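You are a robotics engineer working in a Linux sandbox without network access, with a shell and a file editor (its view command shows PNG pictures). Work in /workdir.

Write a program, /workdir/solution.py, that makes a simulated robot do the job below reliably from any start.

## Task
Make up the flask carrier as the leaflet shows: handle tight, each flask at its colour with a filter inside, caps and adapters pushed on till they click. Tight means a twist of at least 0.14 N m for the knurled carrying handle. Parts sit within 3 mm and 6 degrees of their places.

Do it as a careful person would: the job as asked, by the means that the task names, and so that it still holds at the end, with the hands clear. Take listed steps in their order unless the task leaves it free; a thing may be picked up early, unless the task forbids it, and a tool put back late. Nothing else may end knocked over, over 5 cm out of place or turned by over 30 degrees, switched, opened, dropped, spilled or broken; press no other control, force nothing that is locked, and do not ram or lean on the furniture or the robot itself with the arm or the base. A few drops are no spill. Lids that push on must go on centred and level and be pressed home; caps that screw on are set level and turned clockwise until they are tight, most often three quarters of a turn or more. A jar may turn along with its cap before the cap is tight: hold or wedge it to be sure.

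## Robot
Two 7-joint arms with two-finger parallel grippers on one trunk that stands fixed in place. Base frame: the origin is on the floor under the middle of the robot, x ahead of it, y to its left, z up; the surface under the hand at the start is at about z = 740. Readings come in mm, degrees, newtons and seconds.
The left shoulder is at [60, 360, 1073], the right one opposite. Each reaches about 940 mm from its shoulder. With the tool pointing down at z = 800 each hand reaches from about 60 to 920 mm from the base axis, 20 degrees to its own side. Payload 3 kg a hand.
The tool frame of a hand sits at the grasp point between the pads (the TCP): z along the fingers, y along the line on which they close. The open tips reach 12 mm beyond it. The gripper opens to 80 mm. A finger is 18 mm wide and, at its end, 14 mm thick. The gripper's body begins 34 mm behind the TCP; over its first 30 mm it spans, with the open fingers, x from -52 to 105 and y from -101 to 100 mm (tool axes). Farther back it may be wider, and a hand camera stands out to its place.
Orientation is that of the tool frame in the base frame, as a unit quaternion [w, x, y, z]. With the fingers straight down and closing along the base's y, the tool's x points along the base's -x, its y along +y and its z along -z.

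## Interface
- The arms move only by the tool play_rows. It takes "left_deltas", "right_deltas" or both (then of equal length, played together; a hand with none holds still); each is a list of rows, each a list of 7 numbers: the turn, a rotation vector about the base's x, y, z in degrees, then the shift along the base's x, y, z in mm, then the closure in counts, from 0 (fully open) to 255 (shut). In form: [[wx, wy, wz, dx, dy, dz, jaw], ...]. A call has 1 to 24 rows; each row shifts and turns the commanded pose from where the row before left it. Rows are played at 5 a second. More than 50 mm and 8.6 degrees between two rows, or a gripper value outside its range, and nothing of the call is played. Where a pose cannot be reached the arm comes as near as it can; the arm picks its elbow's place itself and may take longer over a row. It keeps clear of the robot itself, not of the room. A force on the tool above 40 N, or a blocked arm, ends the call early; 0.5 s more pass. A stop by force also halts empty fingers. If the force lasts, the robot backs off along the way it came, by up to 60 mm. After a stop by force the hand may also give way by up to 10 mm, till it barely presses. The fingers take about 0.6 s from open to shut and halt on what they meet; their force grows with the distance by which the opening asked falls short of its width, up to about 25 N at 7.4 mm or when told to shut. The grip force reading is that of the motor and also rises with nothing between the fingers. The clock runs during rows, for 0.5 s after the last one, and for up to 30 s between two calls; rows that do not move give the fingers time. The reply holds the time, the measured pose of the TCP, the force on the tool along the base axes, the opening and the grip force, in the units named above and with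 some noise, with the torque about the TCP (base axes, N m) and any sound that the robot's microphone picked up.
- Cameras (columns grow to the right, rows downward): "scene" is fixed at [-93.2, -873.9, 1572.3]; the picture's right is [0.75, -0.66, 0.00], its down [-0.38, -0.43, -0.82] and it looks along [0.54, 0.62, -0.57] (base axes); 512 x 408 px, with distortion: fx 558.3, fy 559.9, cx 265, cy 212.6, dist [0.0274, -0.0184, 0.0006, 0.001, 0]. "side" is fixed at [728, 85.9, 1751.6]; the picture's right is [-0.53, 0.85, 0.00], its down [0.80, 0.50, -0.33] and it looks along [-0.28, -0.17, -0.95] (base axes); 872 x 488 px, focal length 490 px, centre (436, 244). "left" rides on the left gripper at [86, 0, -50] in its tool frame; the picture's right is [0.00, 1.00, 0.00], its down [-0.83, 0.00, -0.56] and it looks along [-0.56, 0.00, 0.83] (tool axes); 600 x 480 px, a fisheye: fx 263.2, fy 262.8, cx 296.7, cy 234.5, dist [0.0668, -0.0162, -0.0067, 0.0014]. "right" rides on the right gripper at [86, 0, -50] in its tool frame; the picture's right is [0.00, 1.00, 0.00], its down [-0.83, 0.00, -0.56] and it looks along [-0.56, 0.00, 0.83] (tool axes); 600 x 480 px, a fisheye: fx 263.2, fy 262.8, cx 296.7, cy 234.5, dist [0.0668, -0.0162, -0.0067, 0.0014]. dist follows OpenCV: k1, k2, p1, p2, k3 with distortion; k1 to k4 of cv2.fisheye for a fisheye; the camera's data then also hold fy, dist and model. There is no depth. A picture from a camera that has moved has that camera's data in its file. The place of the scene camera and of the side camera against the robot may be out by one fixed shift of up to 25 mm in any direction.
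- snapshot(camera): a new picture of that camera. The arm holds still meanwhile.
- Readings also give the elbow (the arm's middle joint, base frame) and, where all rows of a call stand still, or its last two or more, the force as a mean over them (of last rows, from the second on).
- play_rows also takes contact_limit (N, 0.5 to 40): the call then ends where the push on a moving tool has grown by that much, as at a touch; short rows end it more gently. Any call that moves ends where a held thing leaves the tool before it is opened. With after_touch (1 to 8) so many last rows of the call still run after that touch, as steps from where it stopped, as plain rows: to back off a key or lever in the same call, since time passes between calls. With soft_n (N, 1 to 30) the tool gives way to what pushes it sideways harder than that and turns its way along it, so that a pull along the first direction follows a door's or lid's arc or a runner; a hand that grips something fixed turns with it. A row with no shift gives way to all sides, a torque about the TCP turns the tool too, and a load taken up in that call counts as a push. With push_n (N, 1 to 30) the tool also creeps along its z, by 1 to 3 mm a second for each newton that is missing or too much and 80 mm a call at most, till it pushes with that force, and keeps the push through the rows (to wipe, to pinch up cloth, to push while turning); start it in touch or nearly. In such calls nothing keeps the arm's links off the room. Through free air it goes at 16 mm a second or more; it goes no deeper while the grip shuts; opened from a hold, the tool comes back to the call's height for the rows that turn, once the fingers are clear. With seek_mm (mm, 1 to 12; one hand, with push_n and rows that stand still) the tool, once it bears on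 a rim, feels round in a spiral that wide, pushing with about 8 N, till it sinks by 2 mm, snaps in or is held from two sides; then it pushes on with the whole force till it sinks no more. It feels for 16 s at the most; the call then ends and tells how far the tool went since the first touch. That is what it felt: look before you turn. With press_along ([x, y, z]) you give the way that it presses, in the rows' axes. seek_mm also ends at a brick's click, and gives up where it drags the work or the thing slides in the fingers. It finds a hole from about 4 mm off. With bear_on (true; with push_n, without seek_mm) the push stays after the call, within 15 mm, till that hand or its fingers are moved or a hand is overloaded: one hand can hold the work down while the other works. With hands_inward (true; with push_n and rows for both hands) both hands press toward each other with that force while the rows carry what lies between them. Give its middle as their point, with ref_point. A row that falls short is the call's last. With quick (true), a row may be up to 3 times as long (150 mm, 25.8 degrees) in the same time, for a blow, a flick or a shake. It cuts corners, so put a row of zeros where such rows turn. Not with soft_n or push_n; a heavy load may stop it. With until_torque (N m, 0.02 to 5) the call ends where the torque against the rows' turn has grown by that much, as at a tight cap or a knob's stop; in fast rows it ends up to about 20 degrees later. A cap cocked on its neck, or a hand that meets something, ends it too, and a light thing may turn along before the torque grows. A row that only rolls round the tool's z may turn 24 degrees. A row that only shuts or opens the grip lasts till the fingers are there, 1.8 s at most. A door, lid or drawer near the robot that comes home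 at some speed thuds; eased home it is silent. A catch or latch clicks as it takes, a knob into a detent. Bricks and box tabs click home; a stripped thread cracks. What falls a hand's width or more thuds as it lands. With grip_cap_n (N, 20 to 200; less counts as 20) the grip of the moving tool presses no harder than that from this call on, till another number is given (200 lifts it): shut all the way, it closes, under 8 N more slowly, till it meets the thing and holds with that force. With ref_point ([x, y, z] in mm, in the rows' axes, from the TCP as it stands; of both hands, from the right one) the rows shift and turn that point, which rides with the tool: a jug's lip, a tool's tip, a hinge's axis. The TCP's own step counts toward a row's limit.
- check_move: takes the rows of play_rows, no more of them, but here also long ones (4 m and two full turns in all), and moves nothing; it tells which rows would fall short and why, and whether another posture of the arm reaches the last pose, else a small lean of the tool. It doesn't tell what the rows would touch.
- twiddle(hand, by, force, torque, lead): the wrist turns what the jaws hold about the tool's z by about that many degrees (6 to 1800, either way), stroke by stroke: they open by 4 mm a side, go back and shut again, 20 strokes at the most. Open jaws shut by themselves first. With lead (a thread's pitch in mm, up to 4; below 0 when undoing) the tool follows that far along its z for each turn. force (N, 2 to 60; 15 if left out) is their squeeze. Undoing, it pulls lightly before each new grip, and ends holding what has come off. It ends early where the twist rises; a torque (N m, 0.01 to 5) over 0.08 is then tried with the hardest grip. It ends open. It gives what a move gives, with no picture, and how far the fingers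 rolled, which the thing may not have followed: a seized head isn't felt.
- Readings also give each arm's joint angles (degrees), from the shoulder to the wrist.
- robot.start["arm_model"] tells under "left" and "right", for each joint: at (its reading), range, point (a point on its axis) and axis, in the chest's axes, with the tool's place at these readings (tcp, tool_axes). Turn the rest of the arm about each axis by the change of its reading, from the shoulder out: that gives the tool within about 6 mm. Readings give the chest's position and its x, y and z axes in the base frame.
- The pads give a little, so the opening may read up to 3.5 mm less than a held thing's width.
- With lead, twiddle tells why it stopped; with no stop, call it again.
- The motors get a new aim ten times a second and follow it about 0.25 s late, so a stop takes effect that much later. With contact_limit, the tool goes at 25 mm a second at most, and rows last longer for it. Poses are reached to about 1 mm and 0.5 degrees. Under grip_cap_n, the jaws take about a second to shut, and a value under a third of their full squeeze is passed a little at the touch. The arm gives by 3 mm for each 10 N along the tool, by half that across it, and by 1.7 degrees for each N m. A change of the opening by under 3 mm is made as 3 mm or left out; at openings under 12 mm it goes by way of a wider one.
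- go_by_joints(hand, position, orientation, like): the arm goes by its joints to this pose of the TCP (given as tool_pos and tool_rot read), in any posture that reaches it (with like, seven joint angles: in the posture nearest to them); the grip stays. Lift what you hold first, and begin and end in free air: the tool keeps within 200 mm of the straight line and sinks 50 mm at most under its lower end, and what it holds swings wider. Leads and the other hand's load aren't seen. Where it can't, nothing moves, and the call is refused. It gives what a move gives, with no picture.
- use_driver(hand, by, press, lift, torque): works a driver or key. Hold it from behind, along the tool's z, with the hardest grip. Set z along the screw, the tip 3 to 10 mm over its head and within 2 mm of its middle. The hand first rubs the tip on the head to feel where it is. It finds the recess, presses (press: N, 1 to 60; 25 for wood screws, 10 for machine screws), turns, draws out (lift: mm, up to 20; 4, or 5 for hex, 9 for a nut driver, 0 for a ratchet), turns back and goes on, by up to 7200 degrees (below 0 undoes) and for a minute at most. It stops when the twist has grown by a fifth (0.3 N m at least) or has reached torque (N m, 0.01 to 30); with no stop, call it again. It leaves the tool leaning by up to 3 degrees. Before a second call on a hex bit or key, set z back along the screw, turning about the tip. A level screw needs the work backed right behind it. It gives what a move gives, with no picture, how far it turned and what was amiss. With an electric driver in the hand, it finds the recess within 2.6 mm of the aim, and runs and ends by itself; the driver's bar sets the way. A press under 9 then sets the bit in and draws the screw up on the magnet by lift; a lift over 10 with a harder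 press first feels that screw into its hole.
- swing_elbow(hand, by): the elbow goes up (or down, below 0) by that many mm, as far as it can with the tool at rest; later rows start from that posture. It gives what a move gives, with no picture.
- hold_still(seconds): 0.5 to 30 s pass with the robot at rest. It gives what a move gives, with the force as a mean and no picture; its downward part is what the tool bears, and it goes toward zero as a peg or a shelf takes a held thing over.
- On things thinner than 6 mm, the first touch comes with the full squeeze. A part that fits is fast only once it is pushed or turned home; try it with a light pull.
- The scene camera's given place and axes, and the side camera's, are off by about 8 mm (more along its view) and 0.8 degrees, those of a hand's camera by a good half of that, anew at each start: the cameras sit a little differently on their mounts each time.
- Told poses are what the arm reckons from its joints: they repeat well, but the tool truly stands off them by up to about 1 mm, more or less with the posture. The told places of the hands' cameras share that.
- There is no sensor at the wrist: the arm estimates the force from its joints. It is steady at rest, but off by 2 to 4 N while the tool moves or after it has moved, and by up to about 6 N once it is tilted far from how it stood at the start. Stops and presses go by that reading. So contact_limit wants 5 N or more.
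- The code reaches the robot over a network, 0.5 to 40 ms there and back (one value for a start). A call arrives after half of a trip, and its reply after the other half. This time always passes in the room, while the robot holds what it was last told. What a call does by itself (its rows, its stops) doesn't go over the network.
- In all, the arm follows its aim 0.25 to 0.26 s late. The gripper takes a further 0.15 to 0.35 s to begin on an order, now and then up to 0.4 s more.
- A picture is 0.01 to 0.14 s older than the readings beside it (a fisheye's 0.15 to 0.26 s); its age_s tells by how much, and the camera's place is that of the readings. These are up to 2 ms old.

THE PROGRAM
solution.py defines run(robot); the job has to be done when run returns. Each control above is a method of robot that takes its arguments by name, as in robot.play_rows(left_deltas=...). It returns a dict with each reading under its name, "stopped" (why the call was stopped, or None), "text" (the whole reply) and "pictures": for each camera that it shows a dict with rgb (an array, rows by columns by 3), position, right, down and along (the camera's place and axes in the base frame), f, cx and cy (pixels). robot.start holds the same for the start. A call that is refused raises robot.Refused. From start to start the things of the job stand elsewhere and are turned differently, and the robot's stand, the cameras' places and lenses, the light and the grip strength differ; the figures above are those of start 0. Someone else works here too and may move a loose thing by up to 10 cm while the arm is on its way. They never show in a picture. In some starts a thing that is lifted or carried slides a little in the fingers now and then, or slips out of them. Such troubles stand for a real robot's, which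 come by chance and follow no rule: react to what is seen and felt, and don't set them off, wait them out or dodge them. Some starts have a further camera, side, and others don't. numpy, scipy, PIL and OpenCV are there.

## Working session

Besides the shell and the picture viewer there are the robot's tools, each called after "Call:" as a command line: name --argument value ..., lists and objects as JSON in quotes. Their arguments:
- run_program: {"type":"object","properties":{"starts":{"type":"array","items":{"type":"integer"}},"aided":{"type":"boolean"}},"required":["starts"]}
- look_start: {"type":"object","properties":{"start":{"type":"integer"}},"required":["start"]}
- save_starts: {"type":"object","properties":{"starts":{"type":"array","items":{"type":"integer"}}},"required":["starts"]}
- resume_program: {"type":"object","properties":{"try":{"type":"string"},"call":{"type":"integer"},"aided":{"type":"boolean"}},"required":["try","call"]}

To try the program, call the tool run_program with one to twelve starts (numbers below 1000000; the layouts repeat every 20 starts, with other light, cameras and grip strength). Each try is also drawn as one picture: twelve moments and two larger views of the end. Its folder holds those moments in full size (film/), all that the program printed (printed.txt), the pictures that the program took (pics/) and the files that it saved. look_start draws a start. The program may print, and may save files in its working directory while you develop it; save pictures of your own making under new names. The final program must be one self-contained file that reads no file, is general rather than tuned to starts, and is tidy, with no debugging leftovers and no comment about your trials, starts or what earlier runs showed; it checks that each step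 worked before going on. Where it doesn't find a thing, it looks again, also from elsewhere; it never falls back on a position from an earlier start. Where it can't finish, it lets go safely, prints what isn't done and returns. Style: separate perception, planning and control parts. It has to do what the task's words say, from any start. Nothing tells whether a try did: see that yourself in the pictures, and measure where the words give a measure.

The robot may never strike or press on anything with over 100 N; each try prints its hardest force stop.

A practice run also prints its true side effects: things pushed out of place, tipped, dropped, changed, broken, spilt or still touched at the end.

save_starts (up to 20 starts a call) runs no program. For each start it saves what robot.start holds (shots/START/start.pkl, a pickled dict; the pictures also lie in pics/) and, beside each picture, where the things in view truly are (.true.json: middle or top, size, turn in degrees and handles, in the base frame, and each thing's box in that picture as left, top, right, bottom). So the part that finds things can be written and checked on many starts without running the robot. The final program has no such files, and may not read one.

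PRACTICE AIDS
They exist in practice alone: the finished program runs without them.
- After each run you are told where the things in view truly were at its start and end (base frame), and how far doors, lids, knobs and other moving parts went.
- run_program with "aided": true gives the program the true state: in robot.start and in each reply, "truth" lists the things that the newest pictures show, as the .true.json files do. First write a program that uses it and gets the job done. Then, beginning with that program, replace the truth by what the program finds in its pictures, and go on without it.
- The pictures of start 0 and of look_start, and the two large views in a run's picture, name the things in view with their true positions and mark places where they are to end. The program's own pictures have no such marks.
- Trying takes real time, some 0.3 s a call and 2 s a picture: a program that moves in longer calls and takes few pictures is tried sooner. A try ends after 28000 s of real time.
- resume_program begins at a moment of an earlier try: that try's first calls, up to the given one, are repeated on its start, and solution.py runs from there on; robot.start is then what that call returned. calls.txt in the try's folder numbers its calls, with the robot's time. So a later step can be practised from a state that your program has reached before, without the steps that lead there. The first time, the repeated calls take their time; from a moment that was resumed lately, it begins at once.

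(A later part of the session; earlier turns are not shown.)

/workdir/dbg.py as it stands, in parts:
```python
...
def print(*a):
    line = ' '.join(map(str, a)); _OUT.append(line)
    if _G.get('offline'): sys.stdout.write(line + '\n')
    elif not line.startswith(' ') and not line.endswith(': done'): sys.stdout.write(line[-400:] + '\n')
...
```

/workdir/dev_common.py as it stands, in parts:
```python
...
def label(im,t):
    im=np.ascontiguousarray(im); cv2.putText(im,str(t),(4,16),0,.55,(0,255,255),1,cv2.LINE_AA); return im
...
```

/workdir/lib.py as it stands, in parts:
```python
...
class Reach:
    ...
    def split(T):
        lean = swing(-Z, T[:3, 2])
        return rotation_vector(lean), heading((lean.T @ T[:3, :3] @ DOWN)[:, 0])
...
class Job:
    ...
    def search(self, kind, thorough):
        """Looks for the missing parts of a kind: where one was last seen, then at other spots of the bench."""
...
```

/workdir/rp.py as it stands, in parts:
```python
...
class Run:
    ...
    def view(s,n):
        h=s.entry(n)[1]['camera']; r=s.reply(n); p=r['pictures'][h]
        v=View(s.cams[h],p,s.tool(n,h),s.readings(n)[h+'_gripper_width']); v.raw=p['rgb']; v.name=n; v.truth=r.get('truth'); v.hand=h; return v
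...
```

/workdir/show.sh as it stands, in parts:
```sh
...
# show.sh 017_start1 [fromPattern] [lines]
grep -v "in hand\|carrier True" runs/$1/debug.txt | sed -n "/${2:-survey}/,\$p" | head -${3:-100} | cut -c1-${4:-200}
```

```bash
cd /workdir && grep -n "squeeze\|soft" src_bak_1320/*.py | cut -c1-220; cat > t39.py <<'E'
import glob,re
for f in sorted(glob.glob('runs/0[12]*/debug.txt')):
    run=f.split('/')[1]
    if int(run[:3])<15: continue
    step=None;grip=None;err=None
    for l in open(f):
        m=re.search(r'== state \d+: (.*)',l)
        if m: step=m.group(1)
        if not step or not step.startswith('cap'): continue
        if l.startswith('cap'): print('      ',l.strip())
        if ' took ' in l: grip=re.search(r'took (w \S+ F \S+) \w+ (tilt \S+)',l).groups()
        if ' lower ' in l:
            t=l.split(' lower ')[1].split(' F [')[0].split(); 
            print(run[:3],run[9:],step[7:10],*grip,t[0],t[1][0],'P%d'%sum(x[0]=='P' for x in t),' '.join(x.split(':')[1] for x in t[2:])[-70:])
E
python3 t39.py | cut -c1-170
```

```text
src_bak_1320/b_models.py:280:    squash: float = 0.0  # a soft part is pinched by only this share of its width, so that it stays round
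015 2 red w 21.2 F 5.3 tilt 0 -0.1 T P0 -0 -1 -0 1 2 1 2 5 4 -1 -1 -0 2 5 7 8 11* 13 15 7
       cap at red: done
015 2 blu w 21.6 F 3.8 tilt -12 -1.0 T P0 -1 -1 -0 -0 1 1 1 3 2 0 2 4 6 7 8* 10 10 12 13 7
       cap at blue: done
015 2 yel w 21.6 F 3.7 tilt 0 -0.5 T P0 -1 -1 -0 -0 0 -2 -0 -1 -1 -1 0 3 5 6 7 9 9* 11 14 6
       cap at yellow: done
015 2 gre w 21.6 F 3.0 tilt -12 1.1 T P0 -1 -1 -1 -1 -1 -1 -0 -1 -1 1 3 5 7 7 11 11* 12 15 8
       cap at green: done
017 1 red w 22.0 F 3.1 tilt 0 -1.4 T P0 0 1 0 0 2 -0 1 3 2 0 0 3 6 8 9 12 12* 14 16 10
017 1 blu w 22.0 F 3.5 tilt 0 -1.2 T P0 -0 -0 -0 0 1 0 0 2 2 -0 -0 2 5 8 9 10 13* 15 5
017 1 yel w 22.0 F 2.6 tilt 0 -0.7 T P0 0 1 0 1 2 1 0 1 -0 0 1 3 5 6 8 9 11 12* 15 8
017 1 gre w 22.0 F 3.0 tilt 0 -1.2 T P0 -0 -1 -0 0 0 1 0 -0 0 1 0 3 5 7 9 10 11* 13 17 7
017 6 red w 19.4 F 35.3 tilt 0 -0.5 T P0 3 3 3 4 6 7 5 6 3 3 3 3 4 7 9 10 12 14 15* 18 10
017 6 blu w 20.2 F 39.7 tilt 0 -0.3 T P0 1 2 2 3 2 3 1 3 2 1 1 2 5 7 8 10 12* 13 17 8
017 6 yel w 20.2 F 39.3 tilt 0 -0.5 T P0 0 1 -0 0 1 1 0 2 4 4 4 6 8 10 10* 12 16 6
017 6 gre w 19.2 F 35.7 tilt 0 0.3 T P0 2 2 2 3 2 1 3 1 3 3 3 5 9 12 12* 14 16 9
       cap at red: the fingers shut to 17 mm
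017 7 red w 21.3 F 3.5 tilt 0 -0.9 T P0 -1 -1 -1 -1 1 0 1 3 3 -1 -1 2 6 8 9* 11 16 3
       cap at blue: the fingers shut to 17 mm
017 7 blu w 20.6 F 1.2 tilt 0 0.6 T P0 -0 -0 -0 0 -0 0 1 3 1 1 5 5 7 9* 12 15 5
017 7 yel w 19.7 F 25.0 tilt 0 0.5 T P0 -1 -1 -1 -1 -0 -1 -1 1 -0 -0 0 2 4 6 9* 11 13 6
       cap at green: the fingers shut to 17 mm
017 7 gre w 19.2 F 24.1 tilt 0 0.0 T P0 -0 -0 0 -0 -0 -1 -0 -0 0 0 -0 2 4 6 9* 11 13 15 9
       cap at red: it is no longer where it was seen
022 42 red w 21.9 F 3.3 tilt 0 -1.0 T P0 1 1 0 0 1 1 1 1 1 1 3 5 6 8 10 12* 14 15 16 10
022 42 blu w 21.8 F 3.8 tilt 0 -0.6 T P0 -0 0 0 0 2 2 2 4 3 1 2 3 5 7 8 10 12* 13 15 8
022 42 yel w 21.8 F 3.0 tilt 0 -1.5 T P0 -1 -0 -0 1 3 1 1 2 0 1 2 4 6 7 8 10 11* 10 13 13 16 8
022 42 gre w 21.9 F 3.2 tilt 12 -0.1 T P0 -1 -1 -1 -1 -1 -0 1 -1 -1 0 2 4 7 8 9 11 11* 12 14 8
022 45 red w 21.6 F 3.9 tilt 0 -0.8 T P0 -1 -1 -1 -1 -1 -1 0 4 4 2 -0 -0 2 5 8 10 10* 14 5
022 45 blu w 21.6 F 3.2 tilt 0 -1.4 T P0 -0 -1 -0 -0 0 -0 -0 1 -0 -0 -0 2 5 8 10 10* 12 14 16 8
022 45 yel w 21.6 F 3.0 tilt 0 -1.5 T P0 -0 0 0 1 1 0 2 1 1 1 1 2 5 7 8 10 10* 11 14 15 8
022 45 gre w 21.8 F 4.0 tilt 0 -0.5 T P0 -0 -0 0 0 0 -1 -1 3 -0 -0 1 4 6 8 10 10* 12 14 16 9
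022 48 red w 20.6 F 6.3 tilt 0 0.1 T P0 -3 -1 -2 -1 1 0 2 4 4 3 -0 -0 -0 2 4 6 7 8* 12 4
022 48 blu w 21.7 F 4.6 tilt 0 0.4 T P0 2 2 2 3 3 3 2 3 4 2 5 7 9 10 12 12* 15 17 9
       cap at yellow: the carrier was not where it had been
       cap at yellow: the carrier was not where it had been
       cap at yellow: the carrier was not where it had been
       cap at yellow: the carrier was not where it had been
       cap at yellow: the carrier was not where it had been
       cap at yellow: the carrier was not where it had been
       cap at yellow: the right arm did not get there: stopped in row 17 (right hand): the held thing left the tool; the commanded pose is now the measured one
       cap at yellow: the left arm did not get there: stopped in row 15 (right hand): the held thing left the tool; the commanded pose is now the measured one
       cap at yellow: the right arm did not get there: stopped in row 4 (right hand): the held thing left the tool; the commanded pose is now the measured one
       cap at yellow: the right arm did not get there: stopped in row 4 (right hand): the held thing left the tool; the commanded pose is now the measured one
022 48 yel w 21.3 F 3.6 tilt 0 0.5 T P0 -1 -1 -1 1 4 -0 -0 -0 0 -1 2 3 5 7 8 11* 12 14 9
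022 48 gre w 21.3 F 4.0 tilt 25 1.3 T P0 -1 0 1 0 1 1 1 2 2 2 4 6 9 11 11 12* 13 15 10
       cap at red: the left arm did not get there: stopped in row 6 (left hand): the held thing left the tool; the commanded pose is now the measured one
022 56 red w 21.4 F 3.0 tilt 0 -5.2 F P0 1 -0 -1 1 1 0 0 1 -1 2 2 1 -0 0 0 -0
       cap at red: it is not in its place
022 56 red w 21.8 F 2.9 tilt 0 -1.5 T P0 1 -0 0 0 -0 -0 1 1 1 1 1 3 4 7 10 11 13 12* 13 15 17 9
022 56 blu w 21.8 F 2.6 tilt 0 -1.5 T P0 -2 0 0 -0 1 0 -0 0 1 1 1 2 4 6 8 10 10* 11 13 7
022 56 yel w 21.1 F 4.2 tilt 0 -1.9 T P0 0 1 0 -2 -0 -1 0 4 1 0 0 2 5 6 8 9 11* 12 15 7
022 56 gre w 21.4 F 3.3 tilt 0 -1.4 T P0 1 -0 1 2 1 2 0 1 1 0 1 4 6 8 10 12 12* 14 18 7
023 57 red w 17.6 F 33.8 tilt 0 -0.7 T P8 2 -2 1 4 8 6 6 7 8 7 4 6 6 6 2 3 4 7 9 7 2 -2 -1 1 3 5 7 8 10 12* 14 7
023 57 blu w 15.2 F 33.5 tilt 0 22.9 F P38 11 11 11 11 11 10 8 8 9 9 9 9 10 10 10 11 11 8 10 10 9 10 9 10 9 9 9 7
       cap at blue: it stuck 23 mm above its seat
023 57 blu w 15.2 F 33.5 tilt 0 22.6 F P38  11 11 11 11 11 11 11 10 10 11 10 10 11 10 11 12 11 8 9 9 10 11 9 10 6
       cap at blue: it stuck 23 mm above its seat
023 57 blu w 15.2 F 33.5 tilt 0 23.1 F P38 8 10 10 10 8 11 9 11 10 9 9 10 11 12 10 10 10 8 8 10 9 10 9 10 10 10 6
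       cap at blue: it stuck 23 mm above its seat
023 57 blu w 17.6 F 33.3 tilt 0 0.4 T P2 -1 -0 2 6 9 6 8 6 5 5 7 9 7 6 1 -1 -0 2 4 6 8 10 10* 12 14 8
023 57 yel w 20.0 F 33.4 tilt 0 0.9 T P0 0 0 1 1 4 -0 2 3 1 2 4 6 8 10 11 12* 15 8
023 57 gre w 19.2 F 32.5 tilt 0 0.1 T P0 1 1 1 1 1 2 2 4 9 10 9 4 6 9 11 11* 13 15 17 11
023 58 red w 19.7 F 29.1 tilt 0 0.1 T P0 1 1 1 1 3 4 4 7 5 4 1 2 5 6 8 10 11 11* 14 15 9
023 58 blu w 20.2 F 29.0 tilt 12 -0.3 T P0 1 2 0 0 2 4 3 4 10 5 2 -0 3 5 8 10 12* 15 7
023 58 yel w 17.5 F 29.8 tilt 0 1.1 T P2 -1 -1 1 6 8 7 5 6 5 4 5 5 5 -1 -1 1 4 6 7 9 10* 11 15 8
023 58 gre w 17.5 F 29.2 tilt 0 -0.7 T P0 -1 -1 -0 -0 -0 -0 -1 -0 0 0 0 2 5 7 10 9* 13 5
023 59 red w 20.2 F 26.4 tilt 0 0.3 T P0 1 1 0 1 3 2 4 6 6 3 3 4 6 9 11 11* 13 14 16 10
023 59 blu w 17.6 F 26.0 tilt 0 -0.4 T P0 0 0 -0 1 6 5 5 4 7 6 5 0 1 1 3 5 7 8 10* 12 13 15 10
023 59 yel w 17.6 F 25.6 tilt 0 0.7 T P1 1 1 3 6 9 6 5 4 5 5 3 2 4 7 9 11 12* 14 16 10
023 59 gre w 17.6 F 26.1 tilt 0 -0.4 T P0 0 -0 0 0 1 1 0 0 0 1 1 4 6 8 10 13* 14 17 7
023 68 red w 16.5 F 40.8 tilt 0 0.9 T P28 10 10 10 10 10 10 9 9 9 9 8 9 10 7 8 7 8 5 3 1 -0 2 3 5 7 9 9* 10 14 6
023 68 blu w 14.4 F 41.2 tilt 0 1.2 T P0 0 1 -0 -0 2 0 0 3 -0 1 2 4 6 8 10* 11 13 15 9
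023 68 yel w 14.4 F 40.3 tilt 0 1.2 T P0 -0 -0 0 0 0 1 1 -0 0 0 2 5 6 8 9 11* 13 14 9
023 68 gre w 17.4 F 41.1 tilt 12 0.6 T P0 1 1 1 0 2 0 2 7 0 0 0 2 4 5 7 8 9 10 12* 13 14 16 12
```

```bash
cd /workdir && for s in 68 59; do grep -v "carrier True" runs/023_start$s/debug.txt | sed -n "/state.*cap at red/,/state.*adapter at red/p" | grep "took\|held q\|lower\|confirm" | cut -c1-150; done
```

```text
   #417 t665 confirm True q 0.51 at [548.1 234.6 768.1] tilt 0.6 | err [ 0.1  0.6 -0.9] true tilt 0
   #426 t675 took w 16.5 F 40.8 left tilt 0 pt [ 0.  0. 40.] depth 0.0 open 41.0 yaw -15 lean 1 cost 0.4
   #430 t680 held q 0.44 moved [-0.   0.1  0.1] at [574.3  78.8 929.7] tilt 0.1 | err [ 0.3 -0.2  0.7] true tilt 0
   #432 t681 held q 0.45 moved [ 0.1 -0.   0. ] at [573.1  77.1 896.1] tilt 0.1 | err [0.1 0.1 0.1] true tilt 0
   #484 t768 lower 0.9 True 905.7:-1 903.4:-0 902.5:2 902.5:6 902.7:8 P902.4:8 P902.5:8 P902.3:7 902.2:9 P902.6:9 P902.4:9 P902.4:9 P902.5:9 P902.3:9 
   #492 t779 confirm True q 0.46 at [548.1 342.4 768.3] tilt 0.3 | err [ 0.1  0.4 -0.7] true tilt 0
   #500 t789 took w 14.4 F 41.2 left tilt 0 pt [ 0.  0. 40.] depth 0.0 open 41.0 yaw -0 lean 0 cost 2.0
   #504 t795 held q 0.45 moved [0.1 0.3 0.2] at [618.7  39.8 928.6] tilt 0.5 | err [-0.3  0.8  0.6] true tilt 0
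   #506 t797 held q 0.46 moved [0.2 0.  0.2] at [618.6  41.2 896.1] tilt 0.2 | err [-0.4  0.2  0.1] true tilt 1
   #526 t820 lower 1.2 True 906.7:0 904.6:1 902.5:-0 900.5:-0 897.9:2 896.5:0 893.3:0 888.7:3 885.6:-0 883.1:1 882.8:2 882.7:4 882.4:6 882.3:8 881.6:1
   #534 t831 confirm True q 0.44 at [616.7 342.1 767.8] tilt 0.1 | err [ 0.7  0.1 -1.2] true tilt 0
   #542 t841 took w 14.4 F 40.3 left tilt 0 pt [ 0.  0. 40.] depth 0.0 open 41.0 yaw 0 lean 0 cost 4.1
   #547 t852 held q 0.44 moved [-0.1  0.1 -0. ] at [688.3 -23.  928.9] tilt 0.4 | err [0.3 1.  0.9] true tilt 0
   #549 t853 held q 0.52 moved [ 0.1 -0.1 -0. ] at [688.3 -21.8 896.8] tilt 0.2 | err [0.3 0.2 0.8] true tilt 0
   #572 t879 lower 1.2 True 906.6:-0 904.4:-0 902.1:0 900.2:0 898.1:0 896.8:1 893.1:1 889.2:-0 886.0:0 882.5:0 882.2:2 882.1:5 882.1:6 882.0:8 882.0:9
   #581 t894 confirm True q 0.57 at [617.2 257.3 768. ] tilt 0.7
   #589 t903 took w 17.4 F 41.1 left tilt 12 pt [ 0.  0. 42.] depth 0.0 open 41.0 yaw -15 lean 13 cost 5.1
   #593 t910 held q 0.53 moved [-0.2  0.3 -0.3] at [736.5 -61.9 929.1] tilt 0.4
   #595 t911 held q 0.49 moved [ 0.3 -0.1 -0.3] at [736.3 -61.3 896.8] tilt 0.8
   #621 t940 lower 0.6 True 907.4:1 905.2:1 903.1:1 901.9:0 898.9:2 896.6:0 894.0:2 893.8:7 888.3:0 885.0:0 883.5:0 883.1:2 883.1:4 883.0:5 883.0:7 88
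   #423 t657 confirm True q 0.50 at [497.9 208.5 768.1] tilt 1.1 | err [-0.1  0.5 -0.9] true tilt 0
   #431 t667 took w 20.2 F 26.4 right tilt 0 pt [ 0.  0. 40.] depth 0.0 open 41.0 yaw 45 lean 1 cost 1.2
   #435 t673 held q 0.52 moved [-0.3  0.  -0.2] at [706.5 -25.3 929.4] tilt 0.7 | err [ 0.5  0.7 -0.6] true tilt 2
   #437 t674 held q 0.53 moved [-0.2 -0.  -0.2] at [706.2 -24.7 895.8] tilt 0.4 | err [ 0.2  1.3 -0.2] true tilt 1
   #461 t701 lower 0.3 True 905.8:1 903.8:1 901.8:0 899.9:1 899.5:3 895.6:2 892.3:4 890.4:6 887.9:6 884.0:3 881.4:3 881.3:4 881.2:6 880.9:9 880.8:11 8
   #470 t716 confirm True q 0.42 at [567.1 207.7 767.5] tilt 0.6
   #478 t726 took w 17.6 F 26.0 left tilt 0 pt [ 0.  0. 40.] depth 0.0 open 41.0 yaw -15 lean 1 cost 3.0
   #483 t735 held q 0.53 moved [0.1 0.1 0. ] at [647.9  -8.4 929.8] tilt 0.3
   #485 t737 held q 0.52 moved [0.2 0.1 0.1] at [647.5  -9.3 895.7] tilt 0.2
   #512 t767 lower -0.4 True 906.9:0 904.7:0 902.7:-0 901.7:1 901.5:6 899.3:5 896.5:5 894.1:4 891.6:7 888.9:6 886.2:5 882.9:0 881.8:1 881.1:1 881.0:3 
   #521 t781 confirm True q 0.48 at [498.6 292.  768.1] tilt 0.7 | err [ 0.6  0.  -0.9] true tilt 0
   #529 t791 took w 17.6 F 25.6 left tilt 0 pt [ 0.  0. 40.] depth 0.0 open 41.0 yaw -15 lean 1 cost 1.1
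   #533 t797 held q 0.48 moved [0.2 0.3 0.3] at [557.4  17.9 929.2] tilt 0.4 | err [ 0.4 -0.1  0.2] true tilt 1
   #535 t799 held q 0.48 moved [-0.  -0.1  0.1] at [557.7  17.3 895.7] tilt 0.4 | err [ 0.7 -0.7  0.7] true tilt 1
   #559 t827 lower 0.7 True 906.3:1 904.6:1 902.8:3 902.8:6 902.7:9 P900.7:6 897.7:5 895.4:4 893.0:5 890.8:5 885.0:3 882.3:2 882.2:4 882.0:7 881.9:9 8
   #567 t837 confirm True q 0.43 at [567.  291.9 767.5] tilt 0.8 | err [ 1.  -0.1 -1.5] true tilt 0
   #575 t847 took w 17.6 F 26.1 left tilt 0 pt [ 0.  0. 40.] depth 0.0 open 41.0 yaw -15 lean 1 cost 0.5
   #579 t852 held q 0.49 moved [-0.3  0.2 -0.3] at [498.9  34.3 930.1] tilt 0.5 | err [ 0.9 -0.7 -0.9] true tilt 1
   #581 t854 held q 0.52 moved [-0.1 -0.1 -0.2] at [497.6  34.7 896.3] tilt 0.0 | err [ 0.6 -0.3 -0.7] true tilt 0
   #604 t880 lower -0.4 True 905.4:0 903.4:-0 901.6:0 899.5:0 897.4:1 895.4:1 892.1:0 888.4:0 885.2:0 881.6:1 880.6:1 880.4:4 880.3:6 880.2:8 880.1:10
```

```bash
cd /workdir && cat > t37.py <<'E'
from rp import *
ims=[]
for name,ns in (('023_start57',[494,552,555,701]),('023_start68',[432,506,549,595]),('023_start59',[437,485,535,581])):
    R=Run(name)
    for n in ns:
        v=R.view(n); ims.append(label(cv2.resize(np.ascontiguousarray(v.raw[140:340,200:400,::-1]),None,fx=1.7,fy=1.7,interpolation=cv2.INTER_CUBIC),f'{name[9:]} {n} w{v.opening}'))
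im=np.vstack([np.hstack(ims[i:i+4]) for i in (0,4,8)]); cv2.imwrite('v/a.png',im)
E
python3 t37.py
```

```text
(no output)
```

View /workdir/v/a.png

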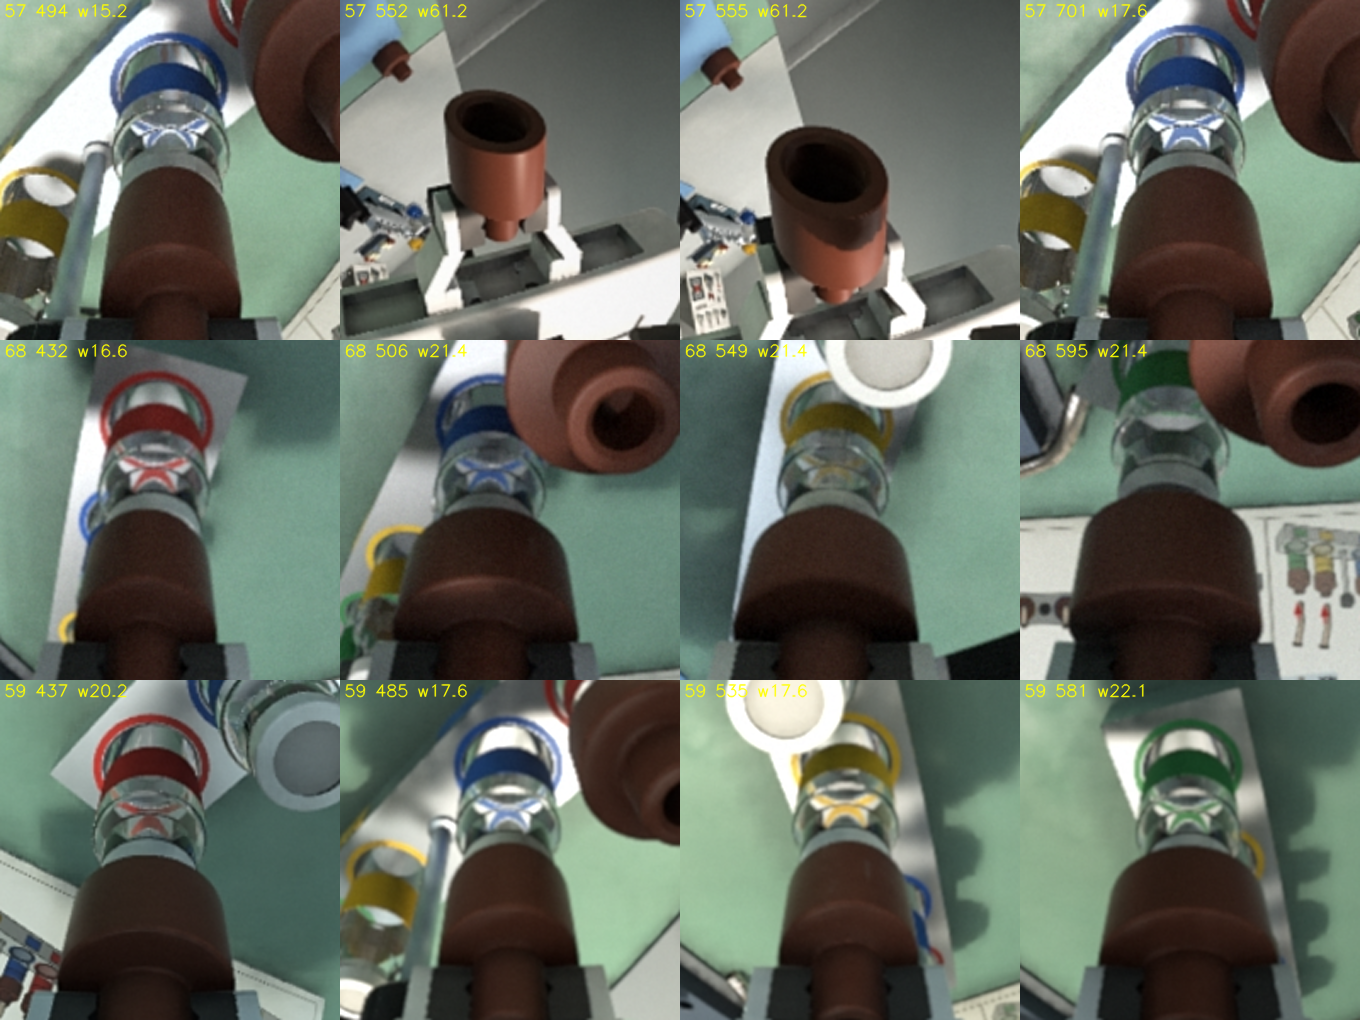

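```bash
cd /workdir && grep -n "squash" src_bak_1320/*.py | cut -c1-220; for s in 68 57 59; do grep -v "carrier True" runs/023_start$s/debug.txt | grep -B12 -A14 "^[a-z].*: \(it has shifted\|the hand touched\|it is turned\)\|stopped=stopped" | grep -v "in hand\|support" | cut -c1-170 | head -75; echo ======; done
```

```text
src_bak_1320/b_models.py:280:    squash: float = 0.0  # a soft part is pinched by only this share of its width, so that it stays round
src_bak_1320/b_models.py:303:                side_grips(12 * Z, Z, 47.0, 1), side_grips(37 * Z, Z, 23.0, 1), 100.0, 21.5, "clicks", squash=0.1)
src_bak_1320/d_scene.py:173:        narrowed = views[0].opening / grip.width if thing.kind.squash else 1.0
src_bak_1320/d_scene.py:174:        squash = hand @ np.diag([1, narrowed, 1, 1]) @ inverse(hand)
src_bak_1320/d_scene.py:181:            T = fit(thing.shape, squash @ thing.pose, views, slack, frame, others, rough=favour <= 1)
src_bak_1320/d_scene.py:185:        thing.pose = rigid(inverse(squash) @ T)
src_bak_1320/f_control.py:157:            self.shut(grasp.grip.width * (1 - part.kind.squash) if part.kind.squash else 0.0)
   #165 t331 held q 0.64 moved [ 0.2 -0.  -0.2] at [617.   39.8 874.9] tilt 0.6 | err [ 1.   0.8 -0.1] true tilt 1
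   #167 t333 held q 0.61 moved [ 0.1  0.1 -0.3] at [617.5  39.6 840.8] tilt 0.7 | err [0.5 0.6 0.8] true tilt 0
   #181 t349 lower 0.6 False 889.1:0 887.3:1 885.2:1 883.4:1 881.2:1 879.4:1 875.7:0 872.2:0 869.1:0 864.9:1 861.3:0 858.1:1 857.0:1 F [ 0.8 -1.4  1.2]
   #184 t352    NEW POS blue-taped flask [618.  40. 801.] yaw -86.0 tilt 0
   #184 t352 seated blue flask True q 0.51 dz 0.2  at [618.9  40.5 801.2] tilt 0.4 | err [0.9 0.5 0.2] true tilt 0
   #184 t352 == state 3: yellow flask at yellow
   #184 t352 choose 0.1s left tilt 0 pt [  0.   0. 106.] depth 0.0 open 48.5 yaw -15 lean 0 cost 15.6
   #187 t357 confirm True q 0.53 at [752.3 258.3 798.6] tilt 0.1 | err [ 0.3  0.3 -0.4] true tilt 0
   #195 t366 took w 30.1 F 41.0 left tilt 0 pt [  0.   0. 106.] depth 0.0 open 48.5 yaw -15 lean 0 cost 15.5
   #199 t374 held q 0.50 moved [-0.2  0.2 -0.2] at [691.5 -22.1 874.8] tilt 0.4 | err [ 0.5 -0.1 -1.2] true tilt 1
yellow flask at yellow: it has shifted in the hand
   #200 t375 == state 4: yellow flask at yellow
   #201 t375 held q 0.60 moved [-0.2  0.2 -0.2] at [691.3 -22.3 914.8] tilt 0.4 | err [ 0.3 -0.3 -0.2] true tilt 1
   #201 t375 show None
   #201 t375 hand_over False 0.8s
   #206 t388 set_down True 0.3s at [574.7 -58.  793. ] tilt 0.0
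   #206 t388 == state 5: yellow flask at yellow
   #206 t388 choose 0.1s right tilt 25 pt [  0.   0. 109.] depth 0.0 open 48.5 yaw 30 lean 25 cost 5.2
   #211 t398    NEW POS yellow-taped flask [573. -58. 793.] yaw -75.0 tilt 0
   #211 t398 confirm True q 0.56 at [574.7 -57.4 793.1] tilt 0.0 | err [1.7 0.6 0.1] true tilt 0
   #219 t408 took w 30.0 F 40.4 right tilt 25 pt [  0.   0. 109.] depth 0.0 open 48.5 yaw 30 lean 25 cost 4.9
   #224 t417 held q 0.61 moved [ 0.7 -0.1  0.1] at [689.1 -24.6 872.8] tilt 0.2 | err [0.1 1.4 0.8] true tilt 0
--
   #398 t640 held q 0.61 moved [-0.1  0.  -0.2] at [735.1 -61.4 907. ] tilt 0.1 | err [ 0.1 -0.4  0. ] true tilt 2
   #400 t642 held q 0.60 moved [-0.  0. -0.] at [736.3 -63.  873.1] tilt 0.1 | err [0.3 0.  0.1] true tilt 2
   #409 t652 lower 2.7 False 875.5:-2 874.1:-2 872.0:-2 870.1:-2 869.1:-1 867.4:-1 866.5:-1 F [ 0.1  1.9 -1.5]
   #412 t655    NEW POS white filter insert [736. -63. 854.] yaw -113.0 tilt 0
   #412 t655 seated filter True q 0.78 dz -0.2  at [736.8 -62.  853.8] tilt 0.1 | err [ 0.8  1.  -0.2] true tilt 0
   #412 t655 == state 11: cap at red
   #412 t655 choose 0.2s left tilt 0 pt [ 0.  0. 40.] depth 0.0 open 41.0 yaw -15 lean 0 cost 0.4
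   #417 t665 confirm True q 0.51 at [548.1 234.6 768.1] tilt 0.6 | err [ 0.1  0.6 -0.9] true tilt 0
   #425 t674 [play_rows] stopped=stopped in row 1 (left hand): the force on the tool passed its limit at 40 N (the readings are from after the stop); the commanded pose i
   #426 t675 took w 16.5 F 40.8 left tilt 0 pt [ 0.  0. 40.] depth 0.0 open 41.0 yaw -15 lean 1 cost 0.4
   #430 t680 held q 0.44 moved [-0.   0.1  0.1] at [574.3  78.8 929.7] tilt 0.1 | err [ 0.3 -0.2  0.7] true tilt 0
   #432 t681 held q 0.45 moved [ 0.1 -0.   0. ] at [573.1  77.1 896.1] tilt 0.1 | err [0.1 0.1 0.1] true tilt 0
   #481 t764 [play_rows] stopped=None heard=snap
   #484 t768 lower 0.9 True 905.7:-1 903.4:-0 902.5:2 902.5:6 902.7:8 P902.4:8 P902.5:8 P902.3:7 902.2:9 P902.6:9 P902.4:9 P902.4:9 P902.5:9 P902.3:9 P902.4:9 P902.2:9 P9
   #488 t772    NEW POS brown rubber cap [573.  79. 863.] yaw -40.0 tilt 0
   #488 t772 seated cap True q 0.49 dz -0.1  at [572.7  78.9 862.6] tilt 0.3 | err [-0.3 -0.1 -0.4] true tilt 0
   #488 t772 == state 12: cap at blue
   #488 t772 choose 0.2s left tilt 0 pt [ 0.  0. 40.] depth 0.0 open 41.0 yaw 0 lean 1 cost 2.0
   #492 t779 confirm True q 0.46 at [548.1 342.4 768.3] tilt 0.3 | err [ 0.1  0.4 -0.7] true tilt 0
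--
   #672 t1005    NEW POS angled steel adapter [584.  92. 911.] yaw -41.0 tilt 0
   #672 t1005 seated adapter True q 0.57 dz 0.4 yaw 0.0 true -0.3 at [584.2  93.3 910.5] tilt 0.2 | err [ 0.2  1.3 -0.5] true tilt 0
   #672 t1005 == state 16: adapter at blue
   #672 t1005 choose 2.5s right tilt 25 pt [ 0.  0. 44.] depth 0.0 open 30.0 yaw -0 lean 20 cost 3.3
   #676 t1012 confirm True q 0.53 at [ 680.2 -162.4  789.1] tilt 4.0 | err [ 0.2  0.6 -0.9] true tilt 4
   #684 t1022 took w 11.7 F 41.5 right tilt 25 pt [ 0.  0. 44.] depth 0.0 open 30.0 yaw -1 lean 21 cost 3.0
   #688 t1027 held q 0.46 moved [-0.  -0.4 -0. ] at [631.   53.9 975. ] tilt 0.3 | err [-0.  -1.1 -0. ] true tilt 1
   #690 t1029 held q 0.59 moved [-1.9  0.5  2.2] at [630.6  54.6 940.6] tilt 1.8 | err [ 1.6  1.6 -1.4] true tilt 0
adapter at blue: it has shifted in the hand
   #691 t1030 == state 17: adapter at blue
   #698 t1039 held q 0.54 moved [ 1.3  0.1 -1.3] at [ 628.8   -9.8 1023. ] tilt 72.0 | err [-0.2  0.2 -0. ] true tilt 72
   #701 t1040 held q 0.60 moved [-0.1 -0.1  0.1] at [ 628.8   -9.8 1022.8] tilt 71.9 | err [-0.2  1.2 -0.2] true tilt 72
   #701 t1040 show left tilt 90 pt [ 0.  0. 12.] depth 0 open 26.0 yaw -36 lean 61 cost 1.8
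   #707 t1049 held q 0.57 moved [-0.  -0.1 -0. ] at [630.3  53.7 975.7] tilt 0.5 | err [ 0.3  0.7 -0.3] true tilt 1
   #709 t1050 held q 0.57 moved [-0.1 -0.2 -0.2] at [629.6  53.9 941.8] tilt 0.5 | err [ 0.6  0.9 -0.2] true tilt 1
--
   #740 t1089 confirm True q 0.48 at [ 742.2 -246.8  788.8] tilt 4.3
   #747 t1098 took w 11.8 F 40.7 right tilt 25 pt [ 0.  0. 44.] depth 0.0 open 30.0 yaw -0 lean 21 cost 3.0
   #751 t1103 held q 0.60 moved [-2.  -0.5  0.2] at [703.7  -6.9 975.9] tilt 2.5
   #753 t1104 held q 0.56 moved [-0.   0.3  0. ] at [701.5  -8.9 941.5] tilt 0.2
   #773 t1127 [play_rows] stopped=None heard=snap
   #777 t1131 lower -0.9 True 934.5:-1 932.3:-1 930.1:-1 928.9:-1 926.4:2 923.9:-1 921.9:2 920.5:5 916.1:2 915.0:6 914.5:7 914.2:8 913.4:10 913.2:10 912.9:12 909.2:7* 909
   #781 t1136 seated adapter True q 0.60 dz 0.3 yaw 0.8 true 0.7 at [701.7  -9.  910.4] tilt 0.2
   #781 t1136 == state 19: adapter at green
   #781 t1136 choose 5.9s right tilt 0 pt [ 0.  1. 46.] depth 0.0 open 1.0 yaw -10 lean 0 cost 48.7
   #788 t1150 confirm True q 0.40 at [ 778.  -154.   750.7] tilt 91.0 | err [ 0.   1.  -0.3] true tilt 89
   #792 t1161 [play_rows] stopped=stopped in row 3 (right hand): the force on the tool changed by as much as was asked; the commanded pose now lies on the row's line, as 
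   #794 t1165 [play_rows] stopped=stopped in row 4 (right hand): the force on the tool changed by as much as was asked; the commanded pose now lies on the row's line, as 
   #796 t1168 slid [ 25. -26.  -0.] of [  32. -176.    0.]
   #796 t1168 == state 20: adapter at green
   #799 t1171    NEW POS angled steel adapter [ 807. -172.  749.] yaw -18.0 tilt 92
   #802 t1175 discover adapter 1/1 11s
======
   #204 t395 took w 30.0 F 33.0 left tilt 25 pt [  0.   0. 109.] depth 0.0 open 48.5 yaw -15 lean 25 cost 5.1
   #208 t403 held q 0.52 moved [-0.5 -0.3 -0.4] at [651.2  16.1 874.3] tilt 0.3 | err [ 1.2  0.1 -0.7] true tilt 1
   #210 t405 held q 0.59 moved [ 0.  -0.1 -0.1] at [652.1  16.1 841.4] tilt 0.4 | err [1.1 0.1 0.4] true tilt 1
   #227 t423 lower 0.8 False 888.9:-1 886.8:1 884.3:0 883.0:0 880.9:0 879.2:1 875.6:-0 871.9:-0 868.3:0 865.0:1 861.7:1 858.5:0 856.8:1 F [2.  1.8 0.6]
   #230 t426    NEW POS yellow-taped flask [651.  17. 801.] yaw -56.0 tilt 0
   #230 t426 seated yellow flask True q 0.54 dz 0.0  at [652.4  17.2 801. ] tilt 0.2 | err [1.4 0.2 0. ] true tilt 0
   #230 t426 == state 4: green flask at green
   #230 t426 choose 0.1s left tilt 0 pt [  0.   0. 106.] depth 0.0 open 48.5 yaw -15 lean 0 cost 1.3
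   #234 t432 confirm True q 0.55 at [687.1 258.3 797.9] tilt 0.1 | err [ 1.1  0.3 -1.1] true tilt 0
   #242 t442 took w 30.4 F 32.7 left tilt 0 pt [  0.   0. 106.] depth 0.0 open 48.5 yaw -15 lean 0 cost 1.2
   #243 t444 [play_rows] stopped=stopped in row 5 (left hand): the held thing left the tool; the commanded pose is now the measured one heard=None
green flask at green: the part slipped out of the hand
   #244 t445 == state 5: green flask at green
   #253 t455 discover green flask 1/1 1s
   #253 t455 choose 1.3s left tilt 0 pt [  0.   0. 106.] depth 0.0 open 48.5 yaw 15 lean 0 cost 1.5
   #256 t458 confirm True q 0.48 at [686.9 258.9 799.8] tilt 0.3 | err [ 0.9 -0.1  0.8] true tilt 0
   #264 t468 took w 30.4 F 32.8 left tilt 0 pt [  0.   0. 106.] depth 0.0 open 48.5 yaw 15 lean 0 cost 1.2
   #268 t475 held q 0.56 moved [-0.1  0.2  0.1] at [625.6 -36.8 873.6] tilt 0.1 | err [0.6 0.2 0.6] true tilt 1
   #270 t476 held q 0.59 moved [-0.1  0.2  0.1] at [624.7 -36.7 841.2] tilt 0.3 | err [0.7 0.3 0.2] true tilt 1
   #287 t495 lower 0.6 False 886.8:-1 884.9:-1 882.4:-1 880.7:-0 878.9:-0 876.5:-0 873.5:-0 869.8:-0 866.7:-0 862.9:-1 859.1:-0 856.1:-0 854.9:-0 F [ 1.2  2.7 -0.4]
   #290 t498    NEW POS green-taped flask [624. -38. 801.] yaw -76.0 tilt 0
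   #290 t498 seated green flask True q 0.56 dz -0.2  at [625.2 -37.7 800.8] tilt 0.1 | err [ 1.2  0.3 -0.2] true tilt 0
   #290 t498 == state 6: filter at red
--
   #823 t1268 [play_rows] stopped=None heard=snap
   #827 t1272 lower 0.1 True 906.1:1 903.6:1 902.2:1 900.1:1 897.6:1 894.3:2 891.1:2 888.3:4 887.3:9 886.8:10 882.1:9 881.9:4 881.8:6 881.7:9 881.7:11 880.6:11* 880.6:13 
   #831 t1278    NEW POS white filter insert [625. -37. 854.] yaw -51.0 tilt 0
   #831 t1278    NEW POS brown rubber cap [625. -37. 863.] yaw -45.0 tilt 0
   #831 t1278 seated cap True q 0.42 dz -0.0  at [625.  -37.3 862.6] tilt 0.1 | err [-0.  -0.3 -0.4] true tilt 0
   #831 t1278 == state 18: adapter at red
   #831 t1278 choose 6.7s right tilt 35 pt [ 0.  0. 42.] depth 0.0 open 30.0 yaw 33 lean 31 cost 10.7
   #836 t1292 confirm True q 0.46 at [ 669.4 -250.9  789. ] tilt 3.8 | err [ 0.4  0.1 -1. ] true tilt 4
   #844 t1302 took w 12.0 F 33.1 right tilt 35 pt [ 0.  0. 42.] depth 0.0 open 30.0 yaw 33 lean 32 cost 10.4
   #848 t1309 held q 0.47 moved [-3.2  4.5 -0.4] at [739.8 153.1 977.2] tilt 1.9 | err [-0.2  1.1  0.2] true tilt 5
adapter at red: it has shifted in the hand
   #849 t1310 == state 19: adapter at red
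   #856 t1321 held q 0.33 moved [-0.2 -0.1  0. ] at [ 568.1   -5.7 1055.6] tilt 34.0 | err [-0.9 -0.7 -0.4] true tilt 36
   #859 t1323 held q 0.38 moved [-0.1 -0.  -0.1] at [ 568.1   -5.7 1055.7] tilt 34.1 | err [-0.9 -0.7 -0.3] true tilt 36
   #859 t1323 show left tilt 90 pt [ 0.  0. 12.] depth 0 open 26.0 yaw -90 lean 59 cost 2.2
   #866 t1335 held q 0.53 moved [-0.   0.2 -0. ] at [738.2 148.8 974.5] tilt 0.3 | err [0.2 0.8 0.5] true tilt 2
   #868 t1337 held q 0.50 moved [-0.1  0.2 -0.2] at [739.3 147.9 942.4] tilt 0.1 | err [0.3 0.9 0.4] true tilt 3
   #887 t1358 [play_rows] stopped=None heard=snap
   #891 t1363 lower 1.2 True 930.9:-2 928.8:-1 926.9:-1 924.7:-2 923.1:-1 921.3:-1 919.7:2 916.5:4 914.3:4 914.2:6 913.9:8 913.5:9 913.1:9 912.7:10 912.3:12 911.9:13 911.
   #895 t1368    NEW POS angled steel adapter [737. 147. 911.] yaw -121.0 tilt 1
   #895 t1368 seated adapter True q 0.64 dz 0.5 yaw -3.3 true -4.6 at [737.9 147.7 910.6] tilt 0.3 | err [ 0.9  0.7 -0.4] true tilt 1
   #895 t1368 seated adapter True q 0.64 dz 0.5 yaw -3.3 true -4.6 at [737.9 147.7 910.6] tilt 0.3 | err [ 0.9  0.7 -0.4] true tilt 1
adapter at red: it is turned by -3 degrees
   #895 t1368 == state 20: adapter at red
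   #900 t1376 seated adapter True q 0.60 dz 0.3 yaw -4.3 true -4.6 at [737.4 147.7 910.4] tilt 0.3 | err [ 0.4  0.7 -0.6] true tilt 1
   #908 t1386 took w 12.0 F 32.9 left tilt 15 pt [ 0.  0. 43.] depth 0.0 open 30.0 yaw -31 lean 15 cost 1.5
   #914 t1392 seated adapter True q 0.60 dz 0.5 yaw -0.4 true -0.6 at [738.  147.1 910.6] tilt 0.4 | err [-0.   0.1 -0.4] true tilt 0
   #914 t1392 == state 21: adapter at blue
   #914 t1392 choose 5.2s right tilt 25 pt [ 0.  0. 44.] depth 0.0 open 30.0 yaw 4 lean 21 cost 6.7
   #920 t1406 confirm True q 0.42 at [ 725.  -161.9  789.1] tilt 4.1 | err [-2.   0.1 -0.9] true tilt 4
   #928 t1416 took w 12.0 F 32.6 right tilt 25 pt [ 0.  0. 44.] depth 0.0 open 30.0 yaw 4 lean 21 cost 6.5
   #932 t1422 held q 0.64 moved [0.  0.3 0.1] at [711.1  94.9 975.2] tilt 0.3 | err [-1.9  0.9  0.2] true tilt 0
   #934 t1423 held q 0.62 moved [ 0.  -0.1  0.1] at [710.9  93.5 941.6] tilt 0.2 | err [-2.1  1.5 -0.4] true tilt 1
--
   #1004 t1514 held q 0.69 moved [-0.1  0.2 -0.1] at [667.4   9.6 975.9] tilt 0.7
   #1006 t1515 held q 0.63 moved [ 0.   0.1 -0. ] at [667.1   9.3 942. ] tilt 0.3
   #1027 t1538 [play_rows] stopped=None heard=snap
   #1030 t1542 lower 0.7 True 932.2:0 929.9:1 927.9:1 926.0:2 923.7:3 921.7:5 920.6:7 919.7:8 917.2:5 915.1:6 914.7:9 914.5:9 914.1:11 913.6:13 913.2:14 912.7:15 908.8:13
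   #1033 t1545 seated adapter True q 0.58 dz 0.6 yaw -0.8 true -0.5 at [667.1   8.8 910.6] tilt 0.2
   #1033 t1545 == state 24: adapter at green
   #1033 t1545 choose 4.3s right tilt 15 pt [ 0.  1. 46.] depth 0.0 open 1.0 yaw 70 lean 15 cost 38.6
   #1041 t1560 confirm True q 0.38 at [ 669.6 -127.   754.1] tilt 103.7 | err [-0.4 -1.   1.1] true tilt 104
   #1044 t1565 confirm True q 0.41 at [ 669.4 -127.2  754.1] tilt 104.5 | err [-0.6 -1.2  1.1] true tilt 104
   #1047 t1571 confirm True q 0.37 at [ 670.2 -126.6  751.7] tilt 101.2 | err [ 0.2 -0.6 -1.3] true tilt 104
   #1053 t1584 [play_rows] stopped=stopped in row 3 (right hand): the force on the tool changed by as much as was asked; the commanded pose now lies on the row's line, as
   #1059 t1595 slid [-96.  24.  -0.] of [-112.   24.    0.]
   #1059 t1595 == state 25: adapter at green
   #1062 t1599    NEW POS angled steel adapter [585. -98. 749.] yaw 94.0 tilt 92
   #1068 t1606 discover adapter 1/1 19s
   #1068 t1606 choose 27.4s right tilt 15 pt [ 0.  1. 46.] depth 0.0 open 1.0 yaw 70 lean 15 cost 38.5
   #1074 t1639 confirm True q 0.34 at [584.9 -97.4 748.4] tilt 90.0 | err [-0.1  0.6 -0.6] true tilt 92
======
   #231 t416 confirm True q 0.52 at [637.1 207.9 798.5] tilt 0.1 | err [ 1.1 -0.1 -0.5] true tilt 0
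   #239 t426 took w 30.4 F 25.8 left tilt 0 pt [  0.   0. 106.] depth 0.0 open 48.5 yaw -15 lean 0 cost 0.5
   #243 t432 held q 0.54 moved [-0.1 -0.2 -0.1] at [499.7  34.3 873.9] tilt 0.1 | err [ 1.7 -0.7 -1.1] true tilt 0
   #245 t433 held q 0.53 moved [-0.1  0.  -0.1] at [499.4  34.4 840.8] tilt 0.1 | err [ 1.4 -0.6 -1.2] true tilt 0
   #263 t453 lower 0.0 False 886.7:1 884.4:1 882.7:1 881.1:1 878.5:2 876.7:2 873.0:2 869.6:1 865.9:1 863.0:2 859.1:1 855.2:1 855.2:1 853.8:1 F [-0.2 -0.5  1. ]
   #266 t456    NEW POS green-taped flask [498.  35. 801.] yaw -107.0 tilt 0
   #266 t456 seated green flask True q 0.49 dz -0.2  at [498.5  34.2 800.8] tilt 0.0 | err [ 0.5 -0.8 -0.2] true tilt 0
   #266 t456 == state 5: filter at red
   #266 t456 choose 0.9s right tilt 0 pt [ 0.  0. 18.] depth 0.0 open 47.0 yaw 15 lean 1 cost 1.4
   #272 t467 confirm True q 0.82 at [ 555.  -223.9  753.3] tilt 0.7 | err [1.  1.1 0.3] true tilt 0
   #278 t474 [play_rows] stopped=stopped in row 5 (right hand): the force on the tool changed by as much as was asked; the commanded pose now lies on the row's line, as f
filter at red: the hand touched 10 mm early
   #280 t476 == state 6: filter at red
   #283 t479    NEW POS white filter insert [ 571. -250.  753.] yaw -85.0 tilt 0
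   #289 t487 discover filter 4/4 1s
   #289 t487 choose 2.8s right tilt 0 pt [ 0.  0. 18.] depth 0.0 open 47.0 yaw 0 lean 2 cost 1.5
   #292 t492 confirm True q 0.82 at [ 499.7 -299.7  753.5] tilt 1.4 | err [0.7 0.3 0.5] true tilt 0
   #300 t502 took w 29.1 F 25.8 right tilt 0 pt [ 0.  0. 18.] depth 0.0 open 47.0 yaw 0 lean 1 cost 1.4
   #304 t508 held q 0.66 moved [ 0.4  0.  -0.7] at [705.8 -26.7 906.5] tilt 3.5 | err [-0.2  0.3  0.5] true tilt 2
   #306 t510 held q 0.66 moved [-0. -0.  0.] at [705.3 -25.8 873.5] tilt 0.0 | err [-0.7  0.2  0.5] true tilt 2
   #319 t524 lower 3.2 False 875.6:1 873.3:1 871.1:1 868.7:2 867.8:1 866.9:2 866.7:3 866.6:5 866.6:5 866.6:7 866.6:5 F [-5.2  0.9  5.4]
   #322 t528    NEW POS white filter insert [706. -26. 854.] yaw -56.0 tilt 0
--
   #680 t987 held q 0.56 moved [-0.5 -0.  -0.5] at [642.5 -26.4 941.9] tilt 0.5 | err [-0.5  0.6 -0.1] true tilt 1
   #701 t1010 [play_rows] stopped=None heard=snap
   #704 t1013 lower 0.1 True 932.9:-2 930.8:-1 928.5:-1 926.7:-0 924.4:0 922.8:0 921.0:4 920.2:5 916.5:3 914.9:4 914.4:6 914.1:7 913.7:8 913.3:10 912.9:12 912.9:12 908.5:
   #707 t1017    NEW POS angled steel adapter [643. -27. 911.] yaw 164.0 tilt 0
   #707 t1017 seated adapter True q 0.20 dz -0.1 yaw -4.1 true 0.5 at [641.3 -27.3 909.8] tilt 0.4 | err [-1.7 -0.3 -1.2] true tilt 0
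   #714 t1023 seated adapter True q 0.44 dz 1.0 yaw 0.9 true 0.5 at [643.  -26.2 911. ] tilt 0.1 | err [0.  0.8 0. ] true tilt 0
   #714 t1023 == state 16: adapter at yellow
   #714 t1023 choose 7.0s right tilt 0 pt [ 0.  1. 46.] depth 0.0 open 1.0 yaw 10 lean 0 cost 37.3
   #720 t1038 confirm True q 0.35 at [ 692.3 -346.1  748.2] tilt 89.8
   #724 t1045 [play_rows] stopped=stopped in row 3 (right hand): the force on the tool changed by as much as was asked; the commanded pose now lies on the row's line, as 
   #729 t1053 slid [  1. -39.   0.] of [  0. -40.   0.]
   #729 t1053 == state 17: adapter at yellow
   #738 t1062 discover adapter 2/2 8s
   #738 t1062 choose 13.5s right tilt 90 pt [ 0.  0. 12.] depth 7.5 open 30.0 yaw 30 lean 1 cost 17.8
   #744 t1080 confirm True q 0.34 at [ 692.1 -387.3  748.3] tilt 89.9
   #752 t1091 took w 11.5 F 25.8 right tilt 90 pt [ 0.  0. 12.] depth 7.5 open 30.0 yaw 30 lean 0 cost 17.4
   #754 t1092 held q 0.30 moved [-0.  -0.1  0.6] at [ 692.2 -387.2  801.6] tilt 90.0
   #761 t1101 held q 0.41 moved [ 0.2  0.  -1.2] at [ 546.8   -7.6 1007.5] tilt 76.7
   #764 t1103 held q 0.43 moved [ 0.1 -0.1 -0.1] at [ 546.8   -7.8 1007.4] tilt 76.8
   #764 t1103 show left tilt 25 pt [ 0.  0. 44.] depth 0.0 open 26.0 yaw -7 lean 59 cost 4.5
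   #772 t1113 took w 12.2 F 25.9 left tilt 25 pt [ 0.  0. 44.] depth 0.0 open 26.0 yaw -7 lean 59 cost 4.5
   #776 t1116 held q 0.45 moved [-0.1  0.4  0.3] at [ 546.6   -7.8 1007. ] tilt 76.8
   #777 t1118 hand_over True 1.2s
   #777 t1118 == state 18: adapter at yellow
   #782 t1125 held q 0.66 moved [0.1 0.3 0.1] at [550.5   1.3 974.2] tilt 0.3
   #784 t1127 held q 0.67 moved [ 0.1 -0.5  0.1] at [550.2   0.1 942.4] tilt 0.3
   #802 t1147 [play_rows] stopped=None heard=snap
   #806 t1152 lower 1.4 True 934.5:2 932.7:2 930.5:2 928.1:2 926.7:2 925.1:3 923.1:7 920.0:5 917.6:8 916.8:10 916.4:11 916.3:13 915.9:15 912.3:11* 911.6:11 911.4:14 911.3
   #809 t1155 seated adapter True q 0.60 dz 0.3 yaw -2.0 true 0.6 at [550.2  -0.2 910.4] tilt 0.2
   #809 t1155 == state 19: adapter at green
   #809 t1155 choose 4.8s right tilt 0 pt [ 0.  1. 46.] depth 0.0 open 1.0 yaw 90 lean 0 cost 37.8
   #817 t1172 confirm True q 0.38 at [ 717.4 -187.8  748.1] tilt 82.3 | err [-0.6  0.2 -0.9] true tilt 81
   #821 t1185 [play_rows] stopped=stopped in row 3 (right hand): the force on the tool changed by as much as was asked; the commanded pose now lies on the row's line, as 
   #823 t1189 [play_rows] stopped=stopped in row 5 (right hand): the force on the tool changed by as much as was asked; the commanded pose now lies on the row's line, as 
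   #825 t1192 slid [-12.  27.  -0.] of [-144.   56.    0.]
   #825 t1192 == state 20: adapter at green
   #829 t1198    NEW POS angled steel adapter [ 722. -171.  758.] yaw 85.0 tilt 120
   #835 t1205 discover adapter 1/1 17s
   #835 t1205 choose 21.3s right tilt 70 pt [ 0. 23. 70.] depth 6 open 30.0 yaw -9 lean 9 cost 42.1
   #841 t1235 confirm True q 0.46 at [ 722.2 -170.6  759.1] tilt 120.0 | err [0.2 0.4 1.1] true tilt 120
   #847 t1247 [play_rows] stopped=stopped in row 6 (right hand): the force on the tool changed by as much as was asked; the commanded pose now lies on the row's line, as 
adapter at green: the hand touched 3 mm early
   #849 t1250 == state 21: adapter at green
   #858 t1261 discover adapter 1/1 19s
   #858 t1261 choose 23.6s right tilt 15 pt [ 0. 16. 63.] depth 0.0 open 1.0 yaw 30 lean 15 cost 40.4
   #864 t1290 confirm True q 0.43 at [ 722.1 -170.7  759.2] tilt 119.6 | err [0.1 0.3 1.2] true tilt 119
   #867 t1300 confirm True q 0.46 at [ 722.5 -171.3  756.8] tilt 117.7 | err [ 0.5 -0.3 -1.2] true tilt 119
   #875 t1313 took w 11.5 F 26.2 right tilt 70 pt [ 0. 23. 70.] depth 6 open 30.0 yaw -9 lean 6 cost 49.2
   #877 t1315 held q 0.58 moved [-0.7  0.  -1. ] at [ 722.8 -171.4  811.6] tilt 119.3 | err [ 0.8 -0.4 -1.4] true tilt 121
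   #884 t1326 held q 0.48 moved [ 0.   0.4 -0.7] at [ 541.2  -16.3 1023.7] tilt 68.0 | err [ 1.2  0.7 -0.3] true tilt 68
   #887 t1327 held q 0.50 moved [ 0.1  0.1 -0.5] at [ 540.9  -16.7 1023.9] tilt 68.2 | err [ 0.9  1.3 -0.1] true tilt 68
--
======
```

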